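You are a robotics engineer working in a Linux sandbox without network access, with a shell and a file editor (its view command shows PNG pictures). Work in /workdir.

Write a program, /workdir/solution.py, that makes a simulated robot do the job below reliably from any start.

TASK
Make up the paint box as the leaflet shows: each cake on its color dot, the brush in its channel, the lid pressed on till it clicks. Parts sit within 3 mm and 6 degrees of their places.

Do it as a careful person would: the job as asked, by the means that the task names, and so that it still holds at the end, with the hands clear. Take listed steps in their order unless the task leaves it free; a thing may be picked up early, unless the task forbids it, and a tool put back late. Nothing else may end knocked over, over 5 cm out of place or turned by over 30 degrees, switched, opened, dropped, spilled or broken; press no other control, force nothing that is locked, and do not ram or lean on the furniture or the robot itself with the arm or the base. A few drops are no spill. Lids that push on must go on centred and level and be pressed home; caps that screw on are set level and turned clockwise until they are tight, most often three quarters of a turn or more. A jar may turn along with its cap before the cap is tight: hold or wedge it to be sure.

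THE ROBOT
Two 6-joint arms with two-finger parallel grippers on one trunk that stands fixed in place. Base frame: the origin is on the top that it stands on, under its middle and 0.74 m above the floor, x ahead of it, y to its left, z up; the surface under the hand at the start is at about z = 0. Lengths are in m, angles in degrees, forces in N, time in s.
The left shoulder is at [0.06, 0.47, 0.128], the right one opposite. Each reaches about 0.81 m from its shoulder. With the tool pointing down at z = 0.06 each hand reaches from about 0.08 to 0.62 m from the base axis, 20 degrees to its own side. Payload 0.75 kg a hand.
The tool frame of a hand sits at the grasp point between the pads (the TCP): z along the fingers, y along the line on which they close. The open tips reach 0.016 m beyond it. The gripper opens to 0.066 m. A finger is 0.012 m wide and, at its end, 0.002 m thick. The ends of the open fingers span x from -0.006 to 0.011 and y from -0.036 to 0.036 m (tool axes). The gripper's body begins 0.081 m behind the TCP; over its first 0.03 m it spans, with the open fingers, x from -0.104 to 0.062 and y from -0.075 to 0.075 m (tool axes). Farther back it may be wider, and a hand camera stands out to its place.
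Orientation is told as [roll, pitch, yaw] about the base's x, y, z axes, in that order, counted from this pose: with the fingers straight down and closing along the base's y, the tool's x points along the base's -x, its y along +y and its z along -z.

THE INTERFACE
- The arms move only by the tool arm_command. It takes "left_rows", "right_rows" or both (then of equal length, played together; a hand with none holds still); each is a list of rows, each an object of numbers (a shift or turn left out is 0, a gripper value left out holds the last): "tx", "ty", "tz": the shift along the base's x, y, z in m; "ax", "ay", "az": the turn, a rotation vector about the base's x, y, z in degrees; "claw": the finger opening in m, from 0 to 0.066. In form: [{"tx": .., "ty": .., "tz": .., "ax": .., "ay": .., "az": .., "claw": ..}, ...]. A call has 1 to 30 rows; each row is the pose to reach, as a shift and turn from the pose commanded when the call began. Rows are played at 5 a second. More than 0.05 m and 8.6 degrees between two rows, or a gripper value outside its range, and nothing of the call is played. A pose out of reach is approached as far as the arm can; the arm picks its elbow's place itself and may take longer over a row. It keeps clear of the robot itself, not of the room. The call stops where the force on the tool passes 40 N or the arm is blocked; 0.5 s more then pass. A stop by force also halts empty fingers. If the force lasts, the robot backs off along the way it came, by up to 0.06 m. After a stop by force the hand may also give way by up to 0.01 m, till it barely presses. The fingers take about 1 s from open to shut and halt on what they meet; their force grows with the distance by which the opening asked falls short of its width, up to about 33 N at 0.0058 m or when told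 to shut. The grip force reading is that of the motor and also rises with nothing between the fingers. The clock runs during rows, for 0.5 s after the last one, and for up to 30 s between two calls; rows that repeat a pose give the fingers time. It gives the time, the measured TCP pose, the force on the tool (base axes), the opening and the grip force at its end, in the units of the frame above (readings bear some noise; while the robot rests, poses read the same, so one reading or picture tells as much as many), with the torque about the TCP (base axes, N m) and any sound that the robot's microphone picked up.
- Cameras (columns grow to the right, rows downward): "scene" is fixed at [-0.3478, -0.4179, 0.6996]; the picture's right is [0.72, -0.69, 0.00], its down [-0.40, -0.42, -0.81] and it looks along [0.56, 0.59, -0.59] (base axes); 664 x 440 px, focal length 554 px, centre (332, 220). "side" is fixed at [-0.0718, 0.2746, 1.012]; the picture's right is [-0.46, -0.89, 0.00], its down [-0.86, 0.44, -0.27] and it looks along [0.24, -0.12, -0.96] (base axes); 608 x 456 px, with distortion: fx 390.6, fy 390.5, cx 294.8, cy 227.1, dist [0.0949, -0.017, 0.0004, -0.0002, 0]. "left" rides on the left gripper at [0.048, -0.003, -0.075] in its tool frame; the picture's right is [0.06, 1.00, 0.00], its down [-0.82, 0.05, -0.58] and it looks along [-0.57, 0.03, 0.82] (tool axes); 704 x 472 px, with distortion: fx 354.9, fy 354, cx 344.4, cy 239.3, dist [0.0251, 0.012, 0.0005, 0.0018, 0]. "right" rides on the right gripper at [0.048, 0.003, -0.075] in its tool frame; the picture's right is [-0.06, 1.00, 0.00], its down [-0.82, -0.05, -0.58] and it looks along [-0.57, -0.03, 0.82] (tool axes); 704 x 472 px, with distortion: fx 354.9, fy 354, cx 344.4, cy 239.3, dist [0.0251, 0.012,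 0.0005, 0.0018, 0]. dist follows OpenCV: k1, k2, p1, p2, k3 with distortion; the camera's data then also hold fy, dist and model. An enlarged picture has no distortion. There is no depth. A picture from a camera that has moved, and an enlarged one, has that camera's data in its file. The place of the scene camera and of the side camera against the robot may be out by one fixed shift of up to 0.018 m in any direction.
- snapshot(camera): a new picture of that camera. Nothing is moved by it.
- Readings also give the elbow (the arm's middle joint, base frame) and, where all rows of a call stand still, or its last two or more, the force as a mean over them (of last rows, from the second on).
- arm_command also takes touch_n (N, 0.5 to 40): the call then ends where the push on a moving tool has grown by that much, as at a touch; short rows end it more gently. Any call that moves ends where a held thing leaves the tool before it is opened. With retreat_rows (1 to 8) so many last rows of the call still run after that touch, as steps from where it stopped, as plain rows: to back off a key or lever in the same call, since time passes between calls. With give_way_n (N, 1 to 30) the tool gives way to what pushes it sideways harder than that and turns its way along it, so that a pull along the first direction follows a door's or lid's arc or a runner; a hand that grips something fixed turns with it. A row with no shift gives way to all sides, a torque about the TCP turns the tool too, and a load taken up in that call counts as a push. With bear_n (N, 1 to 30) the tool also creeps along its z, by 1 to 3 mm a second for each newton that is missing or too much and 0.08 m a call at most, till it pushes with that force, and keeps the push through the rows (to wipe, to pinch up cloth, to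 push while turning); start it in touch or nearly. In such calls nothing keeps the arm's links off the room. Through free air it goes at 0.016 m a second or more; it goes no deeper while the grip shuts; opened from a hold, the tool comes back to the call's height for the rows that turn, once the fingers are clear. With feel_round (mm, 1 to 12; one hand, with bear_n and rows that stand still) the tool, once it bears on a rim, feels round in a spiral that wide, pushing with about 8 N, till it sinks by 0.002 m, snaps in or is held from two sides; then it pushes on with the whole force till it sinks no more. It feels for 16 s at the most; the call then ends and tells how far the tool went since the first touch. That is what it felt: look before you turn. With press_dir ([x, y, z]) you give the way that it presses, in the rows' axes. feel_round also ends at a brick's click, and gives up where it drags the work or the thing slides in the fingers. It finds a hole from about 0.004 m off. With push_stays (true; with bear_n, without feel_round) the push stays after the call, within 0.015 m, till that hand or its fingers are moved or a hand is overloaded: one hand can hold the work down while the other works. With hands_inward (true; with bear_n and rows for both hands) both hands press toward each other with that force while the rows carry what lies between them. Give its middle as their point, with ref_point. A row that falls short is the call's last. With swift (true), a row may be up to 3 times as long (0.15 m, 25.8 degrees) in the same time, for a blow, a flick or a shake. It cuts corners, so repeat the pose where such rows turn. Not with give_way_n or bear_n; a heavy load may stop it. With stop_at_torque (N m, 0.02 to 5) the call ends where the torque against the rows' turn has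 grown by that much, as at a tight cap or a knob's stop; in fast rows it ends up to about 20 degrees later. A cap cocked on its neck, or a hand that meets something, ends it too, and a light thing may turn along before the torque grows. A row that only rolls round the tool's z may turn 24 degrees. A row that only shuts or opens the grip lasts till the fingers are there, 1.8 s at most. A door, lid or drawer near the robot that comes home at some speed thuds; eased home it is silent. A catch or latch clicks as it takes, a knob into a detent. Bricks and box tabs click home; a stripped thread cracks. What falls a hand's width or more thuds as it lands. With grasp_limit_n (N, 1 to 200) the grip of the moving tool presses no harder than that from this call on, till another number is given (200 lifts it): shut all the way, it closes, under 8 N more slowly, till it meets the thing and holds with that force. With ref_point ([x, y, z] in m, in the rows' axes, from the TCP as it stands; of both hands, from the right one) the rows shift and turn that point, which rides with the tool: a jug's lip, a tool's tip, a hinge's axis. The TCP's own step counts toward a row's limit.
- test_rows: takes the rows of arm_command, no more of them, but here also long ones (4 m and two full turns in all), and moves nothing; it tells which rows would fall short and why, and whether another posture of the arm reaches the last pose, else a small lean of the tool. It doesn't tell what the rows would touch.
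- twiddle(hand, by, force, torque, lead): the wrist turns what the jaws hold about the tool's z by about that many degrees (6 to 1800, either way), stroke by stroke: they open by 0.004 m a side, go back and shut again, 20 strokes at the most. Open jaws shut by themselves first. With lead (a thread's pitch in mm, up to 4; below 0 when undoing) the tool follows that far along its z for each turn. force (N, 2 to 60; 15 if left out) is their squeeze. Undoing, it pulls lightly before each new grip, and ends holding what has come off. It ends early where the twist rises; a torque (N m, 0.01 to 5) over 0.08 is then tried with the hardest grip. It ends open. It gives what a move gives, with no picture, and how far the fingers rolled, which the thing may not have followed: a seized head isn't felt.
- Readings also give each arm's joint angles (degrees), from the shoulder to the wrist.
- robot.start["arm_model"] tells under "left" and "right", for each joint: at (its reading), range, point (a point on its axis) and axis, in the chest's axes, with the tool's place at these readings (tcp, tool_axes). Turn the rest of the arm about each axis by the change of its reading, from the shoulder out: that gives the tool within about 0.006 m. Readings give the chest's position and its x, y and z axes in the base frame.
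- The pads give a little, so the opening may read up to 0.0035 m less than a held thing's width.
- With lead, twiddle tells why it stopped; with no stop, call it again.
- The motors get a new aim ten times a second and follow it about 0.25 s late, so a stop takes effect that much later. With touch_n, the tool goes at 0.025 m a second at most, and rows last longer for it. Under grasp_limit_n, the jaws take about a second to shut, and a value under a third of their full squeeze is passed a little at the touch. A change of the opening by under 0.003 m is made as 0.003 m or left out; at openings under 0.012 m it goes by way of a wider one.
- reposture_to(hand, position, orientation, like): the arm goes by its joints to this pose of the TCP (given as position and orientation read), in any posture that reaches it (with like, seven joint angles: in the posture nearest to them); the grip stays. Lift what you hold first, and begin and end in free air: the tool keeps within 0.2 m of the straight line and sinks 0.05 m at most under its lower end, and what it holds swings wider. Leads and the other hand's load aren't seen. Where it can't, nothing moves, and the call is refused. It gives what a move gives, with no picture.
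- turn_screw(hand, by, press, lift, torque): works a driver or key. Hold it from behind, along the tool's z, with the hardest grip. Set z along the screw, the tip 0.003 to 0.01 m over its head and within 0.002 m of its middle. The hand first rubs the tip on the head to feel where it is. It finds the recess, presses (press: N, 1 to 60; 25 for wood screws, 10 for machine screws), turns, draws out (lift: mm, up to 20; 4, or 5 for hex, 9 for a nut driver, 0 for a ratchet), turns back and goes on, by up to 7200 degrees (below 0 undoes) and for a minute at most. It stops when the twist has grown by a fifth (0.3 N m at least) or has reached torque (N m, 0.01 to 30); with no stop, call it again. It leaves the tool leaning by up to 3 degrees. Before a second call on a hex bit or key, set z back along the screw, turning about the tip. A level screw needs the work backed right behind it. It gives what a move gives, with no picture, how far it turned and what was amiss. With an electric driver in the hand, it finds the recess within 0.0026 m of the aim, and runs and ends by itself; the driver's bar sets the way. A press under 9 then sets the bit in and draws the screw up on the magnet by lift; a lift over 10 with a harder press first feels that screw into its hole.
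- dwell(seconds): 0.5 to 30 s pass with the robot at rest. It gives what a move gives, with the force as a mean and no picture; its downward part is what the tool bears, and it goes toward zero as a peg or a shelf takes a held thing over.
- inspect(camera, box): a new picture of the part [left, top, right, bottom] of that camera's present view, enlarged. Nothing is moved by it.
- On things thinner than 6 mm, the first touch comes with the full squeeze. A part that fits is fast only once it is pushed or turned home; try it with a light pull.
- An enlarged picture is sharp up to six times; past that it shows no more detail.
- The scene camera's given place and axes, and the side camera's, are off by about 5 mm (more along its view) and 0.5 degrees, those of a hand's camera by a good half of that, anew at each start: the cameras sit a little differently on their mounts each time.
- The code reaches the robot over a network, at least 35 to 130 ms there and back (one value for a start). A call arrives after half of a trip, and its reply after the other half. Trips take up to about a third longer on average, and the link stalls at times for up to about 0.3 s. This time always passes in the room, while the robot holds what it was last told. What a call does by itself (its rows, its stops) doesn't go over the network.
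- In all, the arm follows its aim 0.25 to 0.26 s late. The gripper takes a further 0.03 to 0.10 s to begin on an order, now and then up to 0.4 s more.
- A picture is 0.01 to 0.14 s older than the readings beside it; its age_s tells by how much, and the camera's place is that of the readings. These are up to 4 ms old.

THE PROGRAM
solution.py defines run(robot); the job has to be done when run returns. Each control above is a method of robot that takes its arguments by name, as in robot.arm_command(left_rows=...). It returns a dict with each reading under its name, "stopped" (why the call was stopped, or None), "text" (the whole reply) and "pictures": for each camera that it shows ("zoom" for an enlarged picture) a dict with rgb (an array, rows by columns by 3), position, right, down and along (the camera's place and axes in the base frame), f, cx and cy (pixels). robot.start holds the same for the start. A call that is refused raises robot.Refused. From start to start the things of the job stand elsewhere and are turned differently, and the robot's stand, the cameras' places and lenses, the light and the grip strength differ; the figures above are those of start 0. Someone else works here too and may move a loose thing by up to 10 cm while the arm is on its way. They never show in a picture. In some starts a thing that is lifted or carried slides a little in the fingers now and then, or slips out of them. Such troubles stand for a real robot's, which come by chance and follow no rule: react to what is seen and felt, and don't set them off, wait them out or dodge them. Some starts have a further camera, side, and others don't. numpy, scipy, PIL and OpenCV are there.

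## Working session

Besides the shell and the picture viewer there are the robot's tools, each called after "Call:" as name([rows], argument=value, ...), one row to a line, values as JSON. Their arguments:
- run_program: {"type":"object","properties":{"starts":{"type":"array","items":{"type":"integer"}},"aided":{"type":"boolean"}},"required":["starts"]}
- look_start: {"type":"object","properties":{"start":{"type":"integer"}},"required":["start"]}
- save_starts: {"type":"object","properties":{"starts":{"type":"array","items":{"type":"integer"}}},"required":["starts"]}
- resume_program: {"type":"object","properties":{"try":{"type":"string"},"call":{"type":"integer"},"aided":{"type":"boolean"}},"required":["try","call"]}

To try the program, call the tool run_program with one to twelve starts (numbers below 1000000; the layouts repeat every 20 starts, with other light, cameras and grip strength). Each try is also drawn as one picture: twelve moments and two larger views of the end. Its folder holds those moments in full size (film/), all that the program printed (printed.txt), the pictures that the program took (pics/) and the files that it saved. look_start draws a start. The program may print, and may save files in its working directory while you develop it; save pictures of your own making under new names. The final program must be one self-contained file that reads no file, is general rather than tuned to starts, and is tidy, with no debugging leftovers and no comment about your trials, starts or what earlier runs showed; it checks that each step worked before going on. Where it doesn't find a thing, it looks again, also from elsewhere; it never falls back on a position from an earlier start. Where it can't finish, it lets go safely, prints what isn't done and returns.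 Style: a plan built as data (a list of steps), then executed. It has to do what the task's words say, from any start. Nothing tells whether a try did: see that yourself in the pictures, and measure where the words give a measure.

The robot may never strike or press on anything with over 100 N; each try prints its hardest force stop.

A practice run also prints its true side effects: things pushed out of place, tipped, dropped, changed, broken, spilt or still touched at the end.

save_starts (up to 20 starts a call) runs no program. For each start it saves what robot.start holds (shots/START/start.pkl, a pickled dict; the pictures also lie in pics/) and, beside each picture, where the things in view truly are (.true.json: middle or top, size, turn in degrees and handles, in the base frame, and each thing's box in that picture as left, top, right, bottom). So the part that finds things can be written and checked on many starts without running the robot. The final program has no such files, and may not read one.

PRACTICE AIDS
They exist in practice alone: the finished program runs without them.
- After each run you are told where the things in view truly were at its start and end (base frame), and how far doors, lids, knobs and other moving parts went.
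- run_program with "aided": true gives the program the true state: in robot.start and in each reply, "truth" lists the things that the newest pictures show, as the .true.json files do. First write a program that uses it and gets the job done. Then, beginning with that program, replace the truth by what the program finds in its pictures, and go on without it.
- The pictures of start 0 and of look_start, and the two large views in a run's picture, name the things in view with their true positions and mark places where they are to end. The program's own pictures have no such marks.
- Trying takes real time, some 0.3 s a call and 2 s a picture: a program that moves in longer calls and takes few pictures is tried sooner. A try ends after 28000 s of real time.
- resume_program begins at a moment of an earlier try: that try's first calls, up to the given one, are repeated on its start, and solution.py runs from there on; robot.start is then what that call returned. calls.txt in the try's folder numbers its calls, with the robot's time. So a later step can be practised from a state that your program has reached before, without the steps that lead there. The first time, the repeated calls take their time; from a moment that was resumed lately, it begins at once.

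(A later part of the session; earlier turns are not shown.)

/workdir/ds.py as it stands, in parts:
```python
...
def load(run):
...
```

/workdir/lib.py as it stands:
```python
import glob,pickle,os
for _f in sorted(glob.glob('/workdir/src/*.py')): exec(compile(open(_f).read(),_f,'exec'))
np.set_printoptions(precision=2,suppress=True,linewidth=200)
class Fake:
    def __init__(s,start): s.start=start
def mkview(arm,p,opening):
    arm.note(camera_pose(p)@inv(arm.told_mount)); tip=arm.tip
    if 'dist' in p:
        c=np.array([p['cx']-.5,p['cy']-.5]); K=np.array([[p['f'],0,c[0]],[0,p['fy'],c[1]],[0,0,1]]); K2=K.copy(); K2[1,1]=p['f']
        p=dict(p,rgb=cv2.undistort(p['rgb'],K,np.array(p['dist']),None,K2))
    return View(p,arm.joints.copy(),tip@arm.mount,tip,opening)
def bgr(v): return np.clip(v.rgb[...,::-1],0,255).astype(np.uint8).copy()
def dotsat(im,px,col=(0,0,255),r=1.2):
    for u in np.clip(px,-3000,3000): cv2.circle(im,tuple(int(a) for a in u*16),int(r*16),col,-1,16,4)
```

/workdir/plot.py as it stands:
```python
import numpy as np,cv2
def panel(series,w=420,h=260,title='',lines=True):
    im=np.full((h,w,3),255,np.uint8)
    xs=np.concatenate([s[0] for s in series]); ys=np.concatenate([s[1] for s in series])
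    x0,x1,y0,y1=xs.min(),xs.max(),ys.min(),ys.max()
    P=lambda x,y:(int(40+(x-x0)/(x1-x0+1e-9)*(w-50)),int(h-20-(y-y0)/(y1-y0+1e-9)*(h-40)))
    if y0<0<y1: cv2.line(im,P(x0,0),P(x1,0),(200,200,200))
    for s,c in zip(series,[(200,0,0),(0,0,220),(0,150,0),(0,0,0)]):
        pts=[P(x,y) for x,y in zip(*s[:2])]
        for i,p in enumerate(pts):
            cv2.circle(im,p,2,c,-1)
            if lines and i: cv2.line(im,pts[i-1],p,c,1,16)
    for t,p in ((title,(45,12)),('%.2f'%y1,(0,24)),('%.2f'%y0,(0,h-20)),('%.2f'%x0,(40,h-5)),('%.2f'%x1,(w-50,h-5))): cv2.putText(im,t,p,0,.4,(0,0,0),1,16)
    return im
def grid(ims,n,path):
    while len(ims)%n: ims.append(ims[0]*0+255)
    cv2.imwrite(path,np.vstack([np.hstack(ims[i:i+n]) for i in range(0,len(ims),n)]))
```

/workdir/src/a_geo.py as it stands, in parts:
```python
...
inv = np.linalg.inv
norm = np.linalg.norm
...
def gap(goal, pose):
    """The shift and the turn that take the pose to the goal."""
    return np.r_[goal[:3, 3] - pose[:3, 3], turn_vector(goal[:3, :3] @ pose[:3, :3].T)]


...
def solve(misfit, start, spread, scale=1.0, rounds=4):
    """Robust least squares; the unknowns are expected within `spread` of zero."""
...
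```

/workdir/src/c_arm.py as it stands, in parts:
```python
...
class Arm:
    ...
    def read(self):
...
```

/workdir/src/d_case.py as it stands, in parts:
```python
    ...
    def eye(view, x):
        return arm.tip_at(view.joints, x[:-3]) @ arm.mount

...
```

```bash
cd /workdir && for s in 22 20 27; do echo == $s; grep -E "TROUBLE|SEATED|find |arm_command|left \[|right \[|set down" runs/018_start$s/log.txt | cut -c1-175 | sed 's/SEATED? \([a-z]*\) \[[^]]*\]/S \1/' | head -70; done
```

```text
== 22
  63| 24   find brush [202.35 -29.30 21.17 0.02 0.00 0.02] 1.00
  67| 25   find lid [362.70 -30.08 25.58 -0.08 -0.58 -0.03] 0.96
  67| 25 white left [268.81 349.02 5.63]
  96| 30   S white 1.00
  96| 30 yellow right [215.30 -241.59 14.99]
 114| 33   set down [226.47 -19.77 15.50] lean 1.15 tilt 0.00
 124| 34 yellow left [225.81 -21.17 15.55]
 154| 39   S yellow 1.00
 154| 39 orange left [316.37 187.09 15.43]
 182| 44   S orange 0.38
 182| 44 orange left [280.81 44.23 18.70]
 213| 50   S orange 0.96
 213| 50 red right [274.11 -310.91 7.69]
 243| 55   S red 0.96
 243| 55 black left [348.32 286.60 6.66]
 264| 58   set down [314.50 0.11 15.50] lean 3.67 tilt 0.00
 277| 59 black right [320.19 -0.17 12.03]
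 309| 64   S black 0.98
 309| 64 brown left [355.10 154.73 15.68]
 327| 67   set down [314.50 0.11 15.50] lean 0.64 tilt 0.00
 335| 68 brown right [314.81 0.92 15.69]
 371| 73   S brown 0.96
 371| 73 green right [342.64 -282.14 8.31]
 403| 78   S green 0.96
 403| 78 teal left [418.18 258.03 12.23]
 432| 81   set down [330.83 250.09 17.93] lean 19.73 tilt 10.00
 443| 82 teal left [331.03 249.89 18.77]
 458| 85   set down [314.50 0.11 15.50] lean 0.73 tilt 0.00
 467| 86 teal right [315.13 0.54 15.84]
 498| 91   S teal 1.00
 498| 91 blue right [171.31 -294.46 9.39]
 522| 95   set down [266.14 -269.82 16.27] lean 16.10 tilt 5.00
 532| 96 blue right [266.13 -268.38 16.23]
 559|101   S blue 0.98
 559|101 purple left [200.17 177.75 7.63]
 581|105   set down [314.50 0.11 15.50] lean 1.86 tilt 0.00
 586|106    [arm_command] stopped in row 4 (left hand): the held thing left the tool; the commanded pose is now the measured one
 586|106 TROUBLE the left hand met something: stopped in row 4 (left hand): the held thing left the tool; the commanded pose is now the measured one
 588|106 purple left [201.42 177.98 14.53]
 608|111 TROUBLE the purple cake wasn't at its place any more
 610|111 purple right [317.20 -6.15 7.27]
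 641|116   S purple 0.98
 641|116 pink right [389.33 -300.37 6.67]
 684|122   S pink 0.98
== 20
  65| 24   find brush [202.02 65.41 20.72 0.02 0.00 0.32] 0.98
  69| 25   find lid [362.78 65.87 26.47 -0.04 -1.11 0.09] 0.95
 143| 43 TROUBLE the white cake wasn't found
 221| 61 TROUBLE the white cake wasn't found
 299| 79 TROUBLE the white cake wasn't found
 301| 79 yellow right [270.17 -170.43 15.43]
 316| 82   set down [226.98 -14.85 15.50] lean 0.66 tilt 0.00
 325| 83 yellow left [226.74 -15.65 15.60]
 355| 88   S yellow 1.00
 355| 88 orange left [278.78 280.66 14.92]
 382| 93   S orange 0.88
 382| 93 red right [406.75 -247.33 8.78]
 421| 96   set down [207.08 -54.90 16.98] lean 12.54 tilt 10.00
 431| 97 red left [206.16 -56.84 16.84]
 462|102   S red 0.98
 462|102 black left [402.87 301.90 6.93]
 495|107   S black 1.00
 495|107 brown left [384.37 379.55 6.40]
 525|112   S brown 0.96
 525|112 green right [243.41 -119.34 7.79]
 555|117   S green 0.92
 555|117 teal left [366.52 254.24 6.85]
 587|122   S teal 0.94
 587|122 blue right [282.44 -247.73 10.85]
 636|128   set down [226.98 -14.85 16.27] lean 11.29 tilt 5.00
 648|129 blue left [228.00 -14.05 18.31]
 683|134   S blue 0.96
 683|134 purple left [199.57 248.94 7.76]
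 711|139   S purple 0.27
 711|139 purple left [276.36 68.96 18.01]
 741|144   S purple 0.96
 741|144 pink right [402.24 -193.47 15.23]
 775|147   set down [226.98 -14.85 16.26] lean 9.70 tilt 5.00
 785|148 pink left [227.17 -14.60 16.47]
 813|153   S pink 0.95
== 27
  65| 24   find brush [201.27 22.68 20.75 0.00 -0.00 -0.09] 0.97
  69| 25   find lid [361.81 21.30 26.41 -0.11 -0.91 -0.21] 0.95
  69| 25 white left [197.77 316.50 14.52]
  95| 30   S white 1.00
  95| 30 yellow right [360.74 -168.33 15.22]
 112| 33   set down [225.73 11.78 15.50] lean 0.91 tilt 0.00
 121| 34 yellow left [225.33 10.21 15.43]
 150| 39   S yellow 0.98
 150| 39 orange left [380.49 253.06 15.49]
 179| 44   S orange 0.98
 179| 44 red right [212.36 -134.06 7.62]
 197| 47   set down [213.70 1.82 15.50] lean 0.15 tilt 0.00
 210| 48 red left [212.28 -0.73 9.85]
 285| 65 TROUBLE the red cake wasn't found
 357| 82 TROUBLE the red cake wasn't found
 431| 99 TROUBLE the red cake wasn't found
 433| 99 black left [210.93 178.56 8.07]
 451|102   set down [213.70 1.82 15.50] lean 0.98 tilt 0.00
 462|103 black right [211.28 4.54 9.45]
 494|108   S black 0.88
 494|108 brown left [301.58 209.09 7.71]
 513|111   set down [313.70 1.53 15.50] lean 1.25 tilt 0.00
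 522|112 brown right [313.69 1.52 15.99]
 555|117   S brown 0.96
 555|117 green right [185.31 -291.98 10.79]
 582|121   set down [337.16 -188.53 16.98] lean 15.12 tilt 10.00
 593|122 green right [336.61 -190.28 17.45]
 622|127   S green 0.92
 622|127 teal left [285.94 337.99 9.55]
 640|130   set down [366.55 301.38 18.25] lean 38.88 tilt 20.00
 648|131 teal left [366.49 301.52 18.47]
 674|136   S teal 0.80
 674|136 teal right [275.04 -28.76 18.28]
 705|141   S teal 0.94
 705|141 blue right [274.12 -287.35 11.15]
 758|147   S blue 1.00
 758|147 purple left [293.51 271.76 7.65]
 786|152   S purple 0.96
 786|152 pink right [244.35 -235.06 7.08]
 829|158   S pink 0.98
```

```bash
cd /workdir && p(){ awk -F'|' -v a=$2 -v b=$3 '$1>=a && $1<=b' runs/018_start$1/log.txt | cut -c1-140; echo; }; p 22 165 182; p 20 695 712; p 27 658 675; p 22 572 590; p 27 735 758;  p 22 655 684
```

```text
 166| 41   grasp off [0.36 -0.76 2.34 -1.14 -0.63 0.41] lean 0.03 reach 381.86
 167| 41   held 30.00
 169| 42   grip [-0.51 0.02 -2.39] [-0.25 0.02 0.45 0.02 -0.06 -0.03] 0.99
 173| 43   grip [-0.59 0.05 -2.30] [-0.08 0.03 0.09 0.01 -0.01 -0.02] 1.00
 173| 43   case [0.43 0.05 -0.00 -0.01 -0.03 0.12] 0.81
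 173| 43   hover [1.00 1.00] [2.68 4.97 16.72]
 175| 43   near [2.51 3.32 4.71]
 176| 43   dipped [3.41 0.93 -4.66] [-1.90 1.00 -0.20]
 177| 43   slid [1.81 0.08 -5.17] [-0.70 -0.60 0.50]
 178| 43   slid [-0.30 0.41 -5.28] [-0.70 -1.50 2.40]
 179| 43   slid [-0.27 0.19 -5.23] [-0.90 -2.80 0.30]
 182| 44   case [3.75 0.41 -0.04 -0.02 -0.03 -0.99] 0.82
 182| 44   SEATED? orange [-0.05 0.76 -0.03 -0.00 -0.00 -0.60] 0.38
 182| 44 orange left [280.81 44.23 18.70]

 695|136   held 29.90
 697|137   grip [-0.48 -0.07 0.04] [-0.60 -0.07 -0.39 0.04 -0.04 -0.07] 0.99
 702|138   grip [-0.51 -0.11 -0.02] [-0.03 -0.04 -0.06 0.01 -0.00 -0.04] 0.96
 702|138   case [0.23 -0.23 0.03 0.01 -0.02 0.03] 0.90
 702|138   hover [-1.00 1.00] [4.23 3.23 15.10]
 705|138   near [2.60 2.49 6.45]
 706|138   dipped [2.00 2.12 -3.87] [1.10 -1.70 0.50]
 707|138   slid [-0.58 -0.68 -4.30] [0.80 -2.20 -0.70]
 708|138   sunk [-1.22 -1.69 -5.01] [-1.30 0.60 -0.40]
 711|139   case [-1.27 -3.89 0.18 0.02 -0.00 -0.03] 0.73
 711|139   SEATED? purple [-0.56 0.06 0.04 0.00 -0.00 -0.02] 0.27
 711|139 purple left [276.36 68.96 18.01]

 659|133   grasp off [-0.19 0.11 -0.82 -0.46 -0.83 -0.43] lean 0.04 reach 346.92
 660|133   held 30.00
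 662|134   grip [-0.13 0.02 0.54] [-0.32 0.02 0.21 -0.01 -0.06 0.02] 1.00
 666|135   grip [-0.12 0.03 0.44] [0.01 0.01 -0.10 -0.00 -0.02 0.01] 1.00
 666|135   case [-0.30 0.06 0.05 -0.03 -0.01 0.04] 0.94
 666|135   hover [1.00 1.00] [2.79 4.88 14.68]
 668|135   near [3.32 2.40 4.12]
 669|135   dipped [2.86 2.00 -3.49] [-1.00 3.10 -0.10]
 670|135   slid [0.26 0.47 -4.04] [-0.70 -0.10 -0.80]
 671|135   slid [0.06 -1.30 -4.71] [-0.80 -0.60 -0.80]
 674|136   case [-0.06 1.68 0.07 -0.05 0.01 0.02] 0.97
 674|136   SEATED? teal [0.22 -0.19 0.11 -0.01 0.00 -0.26] 0.80
 674|136 teal right [275.04 -28.76 18.28]

 573|103   grasp off [0.88 -0.01 1.39 -1.39 -1.03 0.34] lean 0.16 reach 324.43
 574|103   held 30.00
 576|104   grip [0.27 0.06 -1.09] [0.80 0.06 0.80 -0.01 -0.07 0.01] 0.99
 580|105   grip [1.13 0.03 3.95] [0.86 -0.02 5.04 0.00 -0.03 -0.00] 0.71
 580|105   case [-0.41 0.17 -0.04 0.00 -0.03 0.11] 0.76
 581|105   set down [314.50 0.11 15.50] lean 1.86 tilt 0.00
 585|106   grip [0.99 0.04 4.41] [-0.14 0.01 0.46 -0.00 -0.07 0.00] 1.00
 586|106    [arm_command] stopped in row 4 (left hand): the held thing left the tool; the commanded pose is now the measured one
 586|106 TROUBLE the left hand met something: stopped in row 4 (left hand): the held thing left the tool; the commanded pose is now the meas
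 588|106 purple left [201.42 177.98 14.53]

 739|145   near [3.02 1.43 5.53]
 740|145   dipped [2.42 1.83 -2.95] [1.20 0.20 2.90]
 741|145   slid [-0.17 0.70 -3.12] [-0.10 -1.00 -1.10]
 742|145   slid [-0.83 -0.10 -3.19] [0.10 1.40 0.40]
 743|145   sunk [-1.39 1.00 -4.40] [0.50 3.70 0.60]
 746|146   grip [-0.47 -0.26 1.88] [-0.04 -0.01 0.11 0.01 0.01 -0.03] 0.77
 746|146   case [1.10 -1.36 0.08 -0.01 -0.01 0.21] 0.93
 746|146   hover [1.00 -1.00] [6.54 1.65 14.41]
 750|146   near [2.27 2.26 10.76]
 751|146   dipped [3.01 3.37 -2.89] [-0.20 -2.40 0.90]
 752|146   slid [0.40 0.25 -3.21] [1.20 3.00 1.10]
 753|146   slid [-0.65 1.92 -3.72] [1.10 4.40 0.70]
 754|146   slid [-0.46 -0.24 -3.44] [-1.70 -1.80 -1.40]
 755|146   sunk [-0.12 -0.13 -4.86] [-1.20 -1.40 -0.10]
 758|147   case [0.43 -1.83 -0.16 -0.01 -0.01 -0.07] 0.93
 758|147   SEATED? blue [0.37 0.03 0.10 0.01 0.00 0.02] 1.00
 758|147 purple left [293.51 271.76 7.65]

 656|118   grasp off [1.44 -0.09 -0.41 0.65 -0.87 0.05] lean 4.92 reach 368.17
 657|118   held 30.00
 659|119   grip [0.84 -0.01 1.21] [-0.36 -0.01 0.86 0.01 -0.06 -0.02] 0.99
 663|120   grip [0.82 -0.03 1.39] [-0.02 -0.02 0.18 0.00 -0.02 -0.00] 0.74
 663|120   case [0.18 0.08 0.15 0.04 0.01 -0.01] 1.00
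 663|120   hover [1.00 -1.00] [4.18 1.07 11.06]
 667|120   near [2.77 1.99 6.24]
 668|120   dipped [2.48 3.60 -4.05] [-1.00 -1.30 -0.30]
 669|120   slid [0.07 1.86 -4.19] [-2.10 -2.40 -1.60]
 670|120   slid [-0.10 0.24 -4.18] [-1.20 -1.60 -1.50]
 671|120   sunk [-0.46 1.09 -5.96] [-2.70 -3.50 -0.20]
 674|121   grip [0.83 -0.02 1.32] [0.01 0.01 -0.07 0.00 -0.02 -0.01] 0.88
 674|121   case [0.24 -1.84 0.03 0.04 0.01 -0.14] 0.92
 674|121   hover [1.00 -1.00] [4.24 4.45 19.18]
 678|121   near [2.49 3.02 4.46]
 679|121   dipped [2.53 2.56 -4.70] [-0.20 0.70 -0.50]
 680|121   slid [2.04 1.64 -4.57] [-0.30 4.00 3.40]
 681|121   slid [-1.81 -2.12 -5.64] [0.60 3.50 1.30]
 684|122   case [1.37 -4.00 -0.03 -0.01 0.00 -0.33] 1.00
 684|122   SEATED? pink [0.32 -0.59 0.02 0.02 0.00 -0.26] 0.98
```

```bash
cd /workdir && cat > an.py <<'EOF'
import pickle,glob,sys,numpy as np
np.set_printoptions(precision=2,suppress=True,linewidth=200)
M=[]
for r in sys.argv[1:]:
    for f in glob.glob(f'runs/{r}_*/log.pkl'):
        ms=pickle.load(open(f,'rb'))['moves']
        for i,m in enumerate(ms): m['run']=f.split('/')[1]; m['prev']=ms[i-1]; M.append(m)
inch=[m for m in M if 'touching' in m['k']]
free=[m for m in inch if not m['k']['touching']]
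def reach(m): return np.linalg.norm(m['tip0'][:2,3]-(60,470 if m['h']=='left' else -470))
for name,sel in (('wrist only',[m for m in free if abs(m['path'][-1][1]-m['q0'][1])<1e-3]),('sinking',[m for m in free if abs(m['path'][-1][1]-m['q0'][1])>1e-3])):
    for lo,hi in ((0,400),(400,480),(480,520),(520,600)):
        s=[m for m in sel if lo<=reach(m)<hi]
        if not s: continue
        e=np.array([m['tip1'][:3,3]-m['want'][:3,3] for m in s]); q=np.array([m['q1']-m['path'][-1] for m in s])
        print(name,lo,len(s),'tip',e.mean(0),e.std(0),'q',q.mean(0),q.std(0))
EOF
python3 an.py 018
```

```text
wrist only 0 17 tip [0.04 0.27 0.  ] [0.53 0.72 0.29] q [ 0.01  0.01 -0.02 -0.03  0.01  0.1 ] [0.12 0.07 0.09 0.22 0.21 0.26]
wrist only 400 42 tip [0.34 0.37 0.08] [0.99 1.06 0.27] q [-0.01  0.03 -0.06  0.01 -0.05 -0.03] [0.06 0.13 0.18 0.22 0.22 0.24]
wrist only 480 34 tip [0.32 0.48 0.09] [0.94 1.32 0.31] q [-0.    0.05 -0.11 -0.02 -0.03  0.05] [0.05 0.13 0.23 0.18 0.27 0.2 ]
wrist only 520 29 tip [0.14 0.27 0.27] [0.96 1.01 0.34] q [-0.01  0.02 -0.08  0.    0.04 -0.01] [0.05 0.12 0.24 0.31 0.3  0.3 ]
sinking 0 54 tip [ 0.15 -0.01 -0.19] [0.66 0.78 0.9 ] q [-0.    0.01  0.03 -0.01 -0.12  0.  ] [0.12 0.17 0.11 0.19 0.21 0.3 ]
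sinking 400 29 tip [0.05 0.19 0.34] [0.59 0.92 1.68] q [-0.   -0.08  0.05 -0.04 -0.01  0.08] [0.08 0.23 0.14 0.16 0.24 0.26]
sinking 480 32 tip [0.14 0.04 1.15] [1.28 1.54 5.12] q [-0.02 -0.13  0.    0.01  0.   -0.02] [0.08 0.53 0.21 0.18 0.25 0.21]
sinking 520 33 tip [-0.02  0.37  1.22] [0.75 1.24 2.29] q [ 0.01 -0.11 -0.01  0.01 -0.03 -0.  ] [0.07 0.24 0.23 0.22 0.23 0.28]
```

```bash
cd /workdir && cat > t.py <<'EOF'
import pickle,glob,numpy as np
np.set_printoptions(precision=3,suppress=True,linewidth=200)
for f in glob.glob('runs/018_*/log.pkl'):
    d=pickle.load(open(f,'rb')); mv={m['n']:m for m in d['moves']}
    D=np.array([e['joints']-mv[e['n']-1]['q1'] for e in d['log'] if e['n']-1 in mv])
    T=np.array([e['tip'][:3,3]-mv[e['n']-1]['tip1'][:3,3] for e in d['log'] if e['n']-1 in mv])
    print(len(D),D.mean(0),D.std(0),T.mean(0),T.std(0))
d=pickle.load(open('runs/018_start22/log.pkl','rb'))
k=0
for m in d['moves']:
    if 'touching' in m['k'] and abs(m['path'][-1][1]-m['q0'][1])<1e-3 and not m['k']['touching']:
        print(m['n'],m['h'][0],'cmd',m['path'][-1]-m['q0'],'daim',m['aim1']-m['aim0'],'got',m['q1']-m['q0'],'tip',m['tip1'][:3,3]-m['want'][:3,3]); k+=1
        if k>14: break
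print({k:v for k,v in d['start'].items() if k.startswith('left')})
EOF
python3 t.py
```

```text
123 [-0.011 -0.051  0.044  0.048  0.02  -0.027] [0.072 0.127 0.19  0.083 0.075 0.084] [-0.258 -0.543  0.164] [0.681 0.588 0.183]
159 [ 0.015 -0.037  0.048  0.01  -0.007  0.002] [0.107 0.178 0.264 0.052 0.139 0.129] [-0.222 -0.203  0.048] [0.697 0.689 0.216]
154 [-0.012  0.025 -0.014 -0.015 -0.014  0.005] [0.071 0.104 0.178 0.059 0.094 0.096] [ 0.199 -0.098 -0.12 ] [0.46  0.585 0.214]
88 l cmd [ 0.     0.     0.    -0.891  0.198  0.754] daim [ 0.     0.     0.    -0.853  0.144  0.862] got [-0.147 -0.008 -0.001 -0.615  0.158  0.602] tip [0.357 0.069 0.045]
146 l cmd [ 0.     0.     0.     0.14  -0.392 -0.096] daim [ 0.     0.     0.     0.14  -0.392 -0.096] got [ 0.047  0.015 -0.058  0.705 -0.533 -0.852] tip [-1.295 -1.623  0.255]
147 l cmd [ 0.     0.     0.    -0.697  0.233  0.873] daim [ 0.     0.     0.    -0.697  0.233  0.873] got [-0.047  0.054 -0.129 -0.703  0.207  0.895] tip [ 0.722 -0.545  0.281]
148 l cmd [ 0.     0.     0.     0.152  0.217 -0.157] daim [ 0.     0.     0.     0.152  0.217 -0.157] got [-0.028 -0.058  0.058  0.07   0.578 -0.132] tip [-0.304  1.641 -0.129]
164 l cmd [ 0.     0.     0.    -0.515 -0.285  0.495] daim [ 0.     0.     0.    -0.515 -0.285  0.495] got [-0.001  0.041 -0.054 -0.65  -0.421  0.733] tip [ 0.859 -0.299 -0.045]
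174 l cmd [ 0.     0.     0.    -0.459  0.433  0.699] daim [ 0.     0.     0.    -0.383  0.478  0.675] got [-0.046  0.039  0.027 -0.582  0.43   0.756] tip [ 0.549  0.59  -0.551]
206 l cmd [ 0.     0.     0.    -0.549  0.     0.678] daim [ 0.     0.     0.    -0.537  0.     0.807] got [-0.089 -0.046  0.074 -0.845  0.099  1.274] tip [ 1.105  1.376 -0.058]
207 l cmd [ 0.     0.     0.     0.538 -0.218 -0.79 ] daim [ 0.     0.     0.     0.538 -0.173 -0.79 ] got [ 0.022 -0.014 -0.033  0.707 -0.19  -0.866] tip [-0.561 -0.395  0.247]
234 r cmd [ 0.     0.     0.    -0.742  0.112  0.351] daim [ 0.     0.     0.    -0.57   0.063  0.33 ] got [-0.074  0.288 -0.514 -0.663  0.484  0.03 ] tip [ 0.833  0.708 -0.063]
236 r cmd [ 0.     0.     0.     0.325  0.231 -0.207] daim [ 0.     0.     0.     0.325  0.231 -0.207] got [ 0.023 -0.035  0.008  0.392  0.489 -0.119] tip [-0.722 -0.732  0.088]
237 r cmd [ 0.     0.     0.    -0.131 -0.25   0.   ] daim [ 0.     0.     0.    -0.131 -0.25   0.   ] got [-0.103 -0.012  0.029  0.067 -0.871 -0.161] tip [1.019 1.872 0.329]
238 r cmd [ 0.     0.     0.     0.088  0.57  -0.083] daim [ 0.     0.     0.     0.088  0.57  -0.244] got [ 0.05  -0.03   0.036 -0.078  0.625  0.132] tip [-0.058 -0.334  0.082]
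272 l cmd [ 0.     0.     0.    -0.235 -0.323  0.372] daim [ 0.     0.     0.    -0.235 -0.323  0.372] got [-0.013  0.015 -0.087 -0.252 -0.474  0.335] tip [ 0.648 -0.733  0.248]
289 r cmd [ 0.     0.     0.     0.473 -0.328 -0.101] daim [ 0.     0.     0.     0.473 -0.328 -0.101] got [-0.     0.053 -0.099  0.296 -0.249 -0.067] tip [ 0.625 -0.222  0.003]
292 r cmd [ 0.     0.     0.     0.    -0.529  0.085] daim [ 0.     0.     0.     0.    -0.268  0.085] got [-0.018  0.003 -0.072 -0.113 -0.363  0.306] tip [ 0.369 -0.495  0.335]
{'left_position': [0.3447, 0.0818, 0.216], 'left_orientation': [0.7, 0.5, 0.0], 'left_wrist_force': [0.1, -0.2, 0.0], 'left_ft_torque': [0.0, 0.0, -0.02], 'left_gripper_width': 0.066, 'left_finger_force': 0.0, 'left_joint angles': [53.8, 26.9, 0.0, 54.1, 0.0, 99.9, 53.7], 'left_elbow': [0.1709, 0.3181, 0.369]}
```

```bash
cd /workdir && cat > t.py <<'EOF'
exec(open('lib.py').read())
np.set_printoptions(precision=3,suppress=True,linewidth=200)
for f in sorted(glob.glob('runs/018_*/log.pkl')):
    d=pickle.load(open(f,'rb')); mv={m['n']:m for m in d['moves']}
    for h in ('left','right'):
        E=[e for e in d['log'] if e['n']-1 in mv and e['h']==h]
        T=np.array([gap(inv(mv[e['n']-1]['tip1'])@e['tip'],np.eye(4)) for e in E])
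        print(f[5:16],h,len(T),T.mean(0),T.std(0))
print(d['log'][5]['pic']); print(d['start']['arm_model']['left']); print(d['start']['pictures']['left']); print(d['start']['left_position'],d['start']['left_orientation'])
EOF
python3 t.py
```

```text
018_start20 left 94 [-0.039  0.342  0.194 -0.021 -0.005 -0.01 ] [0.319 0.292 0.176 0.057 0.033 0.034]
018_start20 right 60 [ 0.352  0.223 -0.074  0.003  0.021  0.009] [0.813 0.469 0.241 0.055 0.045 0.035]
018_start22 left 59 [-0.517 -0.172 -0.153 -0.014 -0.04   0.003] [0.469 0.333 0.165 0.059 0.084 0.035]
018_start22 right 64 [ 0.294  0.496 -0.231 -0.063 -0.007  0.019] [0.827 0.789 0.222 0.082 0.048 0.036]
018_start27 left 78 [-0.285 -0.065 -0.095  0.004  0.006 -0.009] [0.29  0.309 0.193 0.043 0.037 0.037]
018_start27 right 81 [ 0.201  0.878 -0.088  0.012 -0.017 -0.015] [0.765 0.636 0.226 0.038 0.042 0.032]
{'position': array([0.267, 0.186, 0.193]), 'right': array([ 0.998,  0.054, -0.038]), 'down': array([ 0.062, -0.577,  0.814]), 'along': array([ 0.021, -0.815, -0.579]), 'f': 359.8, 'cx': 346.6, 'cy': 240.1, 'age_s': 0.101}
{'at': [50.23, 8.26, 0.0, 75.01, -0.04, 97.47, 50.15], 'range': [[-175.0, 175.0], [-104.0, 70.0], [0.0, 0.0], [2.0, 178.0], [-175.0, 175.0], [-105.0, 126.0], [-175.0, 175.0]], 'point': [[0.06, 0.47, -0.048], [0.06, 0.47, 0.0], [0.06, 0.47, 0.0], [0.1253, 0.3916, 0.2884], [0.2523, 0.2389, 0.3118], [0.3158, 0.1626, 0.3235], [0.315, 0.1637, 0.2188]], 'axis': [[0.0, 0.0, -1.0], [0.7686, 0.6397, 0.0], [0.0, 0.0, 0.0], [0.7686, 0.6397, 0.0], [-0.6353, 0.7633, -0.1172], [0.7686, 0.6398, 0.0007], [0.0077, -0.0103, 0.9999]], 'slides': [False, False, False, False, False, False, False], 'tcp': [0.3144, 0.1646, 0.1238], 'tool_axes': [[-1.0, 0.0006, 0.0069], [0.0007, 0.9999, 0.0103], [-0.0069, 0.0103, -0.9999]]}
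{'position': array([0.267, 0.161, 0.327]), 'right': array([-0.059,  0.998,  0.011]), 'down': array([0.821, 0.042, 0.57 ]), 'along': array([ 0.568,  0.043, -0.822]), 'f': 354.9, 'cx': 344.4, 'cy': 239.3, 'fy': 354.0, 'dist': array([0.025, 0.012, 0.001, 0.002, 0.   ]), 'model': 'radial', 'age_s': 0.096, 'rgb': array([], shape=(472, 704, 0), dtype=uint8)}
[0.3141, 0.1649, 0.2517] [0.6, 0.4, 0.0]
```

```bash
cd /workdir && cat > t.py <<'EOF'
exec(open('lib.py').read())
np.set_printoptions(precision=2,suppress=True,linewidth=200)
for f in sorted(glob.glob('runs/018_*/log.pkl')):
    d=pickle.load(open(f,'rb')); mv={m['n']:m for m in d['moves']}
    for h in ('left','right'):
        E=[e for e in d['log'] if e['n']-1 in mv and e['h']==h]
        A=np.vstack([np.c_[np.eye(3),e['tip'][:3,:3]] for e in E]); b=np.concatenate([e['tip'][:3,3]-mv[e['n']-1]['tip1'][:3,3] for e in E])
        x=np.linalg.solve(A.T@A+np.eye(6)*.01,A.T@b); r=(b-A@x).reshape(-1,3)
        print(f[5:16],h,len(E),x,r.std(0),'med',np.median(np.abs(r),0)*1.48)
for e in E[10:40]:
    m=mv[e['n']-1]; print(e['n'],e['tip'][:3,3],e['tip'][:3,3]-m['tip1'][:3,3],'last step',m['want'][:3,3]-m['tip0'][:3,3],e['joints']-m['q1'],m['k'].get('hold'))
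EOF
python3 t.py; cat runs/018_start27/pics/$(ls runs/018_start27/pics | grep zoom.json | sed -n 30p)
```

```text
018_start20 left 94 [ 0.05 -0.48  0.04  0.12  0.62  0.21] [0.17 0.16 0.17] med [0.18 0.17 0.19]
018_start20 right 60 [ 1.06 -0.41 -1.29  1.06  0.63 -1.26] [0.17 0.16 0.15] med [0.17 0.17 0.17]
018_start22 left 59 [-0.64 -0.27 -0.19 -0.79  0.17 -0.35] [0.14 0.17 0.16] med [0.14 0.13 0.19]
018_start22 right 64 [-0.1  -1.45 -1.47 -0.41  1.26 -1.62] [0.17 0.18 0.16] med [0.13 0.22 0.15]
018_start27 left 78 [-0.54 -0.04 -0.11 -0.63  0.08 -0.23] [0.16 0.16 0.17] med [0.16 0.15 0.18]
018_start27 right 81 [-0.17 -1.11 -1.63 -0.16  1.48 -1.66] [0.15 0.15 0.18] med [0.17 0.14 0.19]
56 [ 230.87 -228.94  215.7 ] [ 0.39  0.37 -0.08] last step [-39.32   0.26  -0.99] [-0.01  0.1  -0.09  0.01 -0.   -0.05] 2
59 [ 230.86 -208.5   213.56] [ 0.67  0.29 -0.12] last step [-0.87 20.53 -0.7 ] [-0.05  0.11 -0.12  0.   -0.01 -0.06] 2
101 [ 350.58 -166.94   81.69] [-0.11  0.41 -0.06] last step [ 128.84  202.67 -115.37] [ 0.06  0.04 -0.05 -0.02  0.01  0.11] 2
105 [ 361.22 -171.07   52.58] [ 1.31 -1.42  0.31] last step [  9.79  -1.8  -27.63] [-0.27 -0.07  0.04  0.03 -0.03 -0.31] 2
111 [ 360.33 -170.43   54.76] [ 1.26 -1.25 -0.05] last step [ 0.63  0.4  39.08] [-0.28  0.02 -0.02  0.08  0.01 -0.27] 1
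116 [227.18  12.34  38.41] [-0.02  0.38 -0.05] last step [ -0.52   0.24 -14.8 ] [ 0.03  0.1  -0.16 -0.03  0.09  0.02] 2
185 [ 204.89 -138.98   73.69] [-0.04  0.5   0.28] last step [ -19.12  235.54 -136.16] [ 0.03  0.08 -0.17  0.01  0.13 -0.01] 2
189 [ 214.19 -135.93   52.35] [-0.34  0.47 -0.19] last step [  7.65   2.67 -21.09] [ 0.07 -0.    0.04  0.02 -0.14  0.09] 2
196 [ 212.7  -137.2    55.15] [-0.33  0.53  0.05] last step [-1.04  0.23 42.69] [ 0.08  0.07 -0.11  0.01  0.06  0.03] 1
201 [212.91   1.9   35.54] [-1.49 -1.08  0.07] last step [ 1.87  0.91 -9.13] [ 0.14 -0.32  0.54 -0.03 -0.25  0.14] 2
223 [ 345.95 -224.6   205.26] [ 0.2   0.7  -0.11] last step [116.15 145.96   3.9 ] [ 0.09  0.13 -0.15 -0.05  0.03  0.08] 2
227 [ 271.84 -226.05  217.29] [-0.21  0.36  0.3 ] last step [-75.95  -3.82   9.74] [ 0.07 -0.02 -0.03 -0.   -0.01  0.05] 2
231 [ 229.88 -228.08  216.25] [ 0.13  0.35 -0.17] last step [-41.84  -2.37  -2.29] [ 0.01  0.12 -0.09  0.02  0.04 -0.05] 2
235 [ 232.01 -210.6   213.84] [ 0.82  0.19 -0.22] last step [ 0.12 19.66 -1.25] [-0.06  0.11 -0.11 -0.03 -0.03 -0.1 ] 2
239 [212.91 -68.89 210.34] [ 0.78  0.31 -0.37] last step [-17.   142.18   1.17] [-0.03  0.16 -0.2  -0.08  0.05 -0.11] 2
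243 [301.19 -85.63 211.86] [-0.1   0.22 -0.1 ] last step [ 87.09 -19.53   4.66] [ 0.01  0.02 -0.02  0.03 -0.01  0.  ] 2
247 [ 330.59 -379.38  223.8 ] [ 0.16  0.45 -0.1 ] last step [  28.81 -292.79    3.14] [ 0.04  0.04 -0.02  0.04 -0.04  0.08] 2
251 [ 259.95 -358.56  214.84] [0.36 0.39 0.05] last step [-70.59  20.96  -8.8 ] [ 0.03  0.11 -0.11  0.04  0.02 -0.04] 2
329 [ 348.23 -225.23  205.36] [-0.27  0.32 -0.21] last step [119.25 141.08  11.28] [ 0.06 -0.02  0.07  0.   -0.08  0.08] 2
333 [ 269.56 -228.71  217.17] [ 0.06  0.09 -0.01] last step [-78.23  -3.18   9.64] [ 0.01 -0.02  0.02 -0.01 -0.06  0.05] 2
337 [ 229.89 -227.49  215.24] [ 0.55  0.46 -0.38] last step [-39.56   0.3   -2.17] [-0.02  0.12 -0.06 -0.   -0.08 -0.07] 2
341 [ 231.66 -207.99  213.16] [ 0.73  0.33 -0.21] last step [ 0.12 19.08 -0.24] [-0.02  0.14 -0.15 -0.04  0.   -0.09] 2
345 [213.43 -66.74 213.14] [ 0.32  0.27 -0.21] last step [-16.65 139.58   1.84] [-0.03  0.11 -0.13  0.02  0.05 -0.02] 2
349 [302.44 -88.16 209.99] [-0.02  0.5   0.12] last step [ 86.57 -21.67   1.86] [ 0.04  0.13 -0.22 -0.    0.12  0.01] 2
353 [ 328.72 -379.99  223.71] [-0.1   0.27  0.21] last step [  27.56 -290.26    5.01] [ 0.08 -0.02 -0.02 -0.03  0.02  0.03] 2
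357 [ 260.83 -358.92  213.56] [0.67 0.27 0.02] last step [-68.73  21.58  -8.71] [-0.01  0.16 -0.16  0.01  0.04 -0.06] 2
403 [ 347.52 -226.21  206.97] [-0.04  0.41  0.17] last step [120.59 141.74  11.  ] [ 0.04  0.03 -0.07  0.02  0.02  0.06] 2
407 [ 272.1  -225.84  216.73] [-0.07  0.32 -0.35] last step [-77.51  -2.2    8.03] [ 0.06  0.06  0.01 -0.02 -0.04  0.03] 2
411 [ 230.07 -230.21  214.94] [ 0.46  0.58 -0.06] last step [-42.1   -2.58  -1.72] [ 0.    0.1  -0.11  0.01 -0.05 -0.01] 2
415 [ 230.46 -208.57  213.65] [ 0.93  0.44 -0.46] last step [-0.06 21.79  0.06] [-0.05  0.21 -0.18 -0.02  0.01 -0.1 ] 2
{"position": [0.2636, 0.2019, 0.1237], "right": [0.9898, 0.1158, 0.0837], "down": [0.0189, -0.6867, 0.7266], "along": [0.1416, -0.7176, -0.6819], "f": 569.7, "cx": 400.0, "cy": 380.5, "age_s": 0.108}
```

```bash
cd /workdir && cat > t.py <<'EOF'
exec(open('lib.py').read())
np.set_printoptions(precision=2,suppress=True,linewidth=200,sign='+')
from plot import *
ims=[]
for f in sorted(glob.glob('runs/018_*/log.pkl')):
    d=pickle.load(open(f,'rb')); M=d['moves']
    for j in (3,4,5):
        S=[[[],[]],[[],[]]]
        for a,m in zip(M,M[1:]):
            if 'touching' in m['k'] and not m['k']['touching'] and 'touching' in a['k'] and not a['k']['touching']:
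                c=m['path'][-1][j]-m['q0'][j]; ca=a['path'][-1][j]-a['q0'][j]
                if abs(c)>1e-3 and abs(ca)>1e-3:
                    k=int(np.sign(c)!=np.sign(ca)); S[k][0].append(c); S[k][1].append(m['q1'][j]-m['q0'][j]-c)
        ims.append(panel([(np.array(s[0]),np.array(s[1])) for s in S],title=f'{f[9:16]} j{j} err vs cmd; blue same, red reversed',lines=False))
grid(ims,3,'v/a.png')
EOF
python3 t.py
```

```text
(no output)
```

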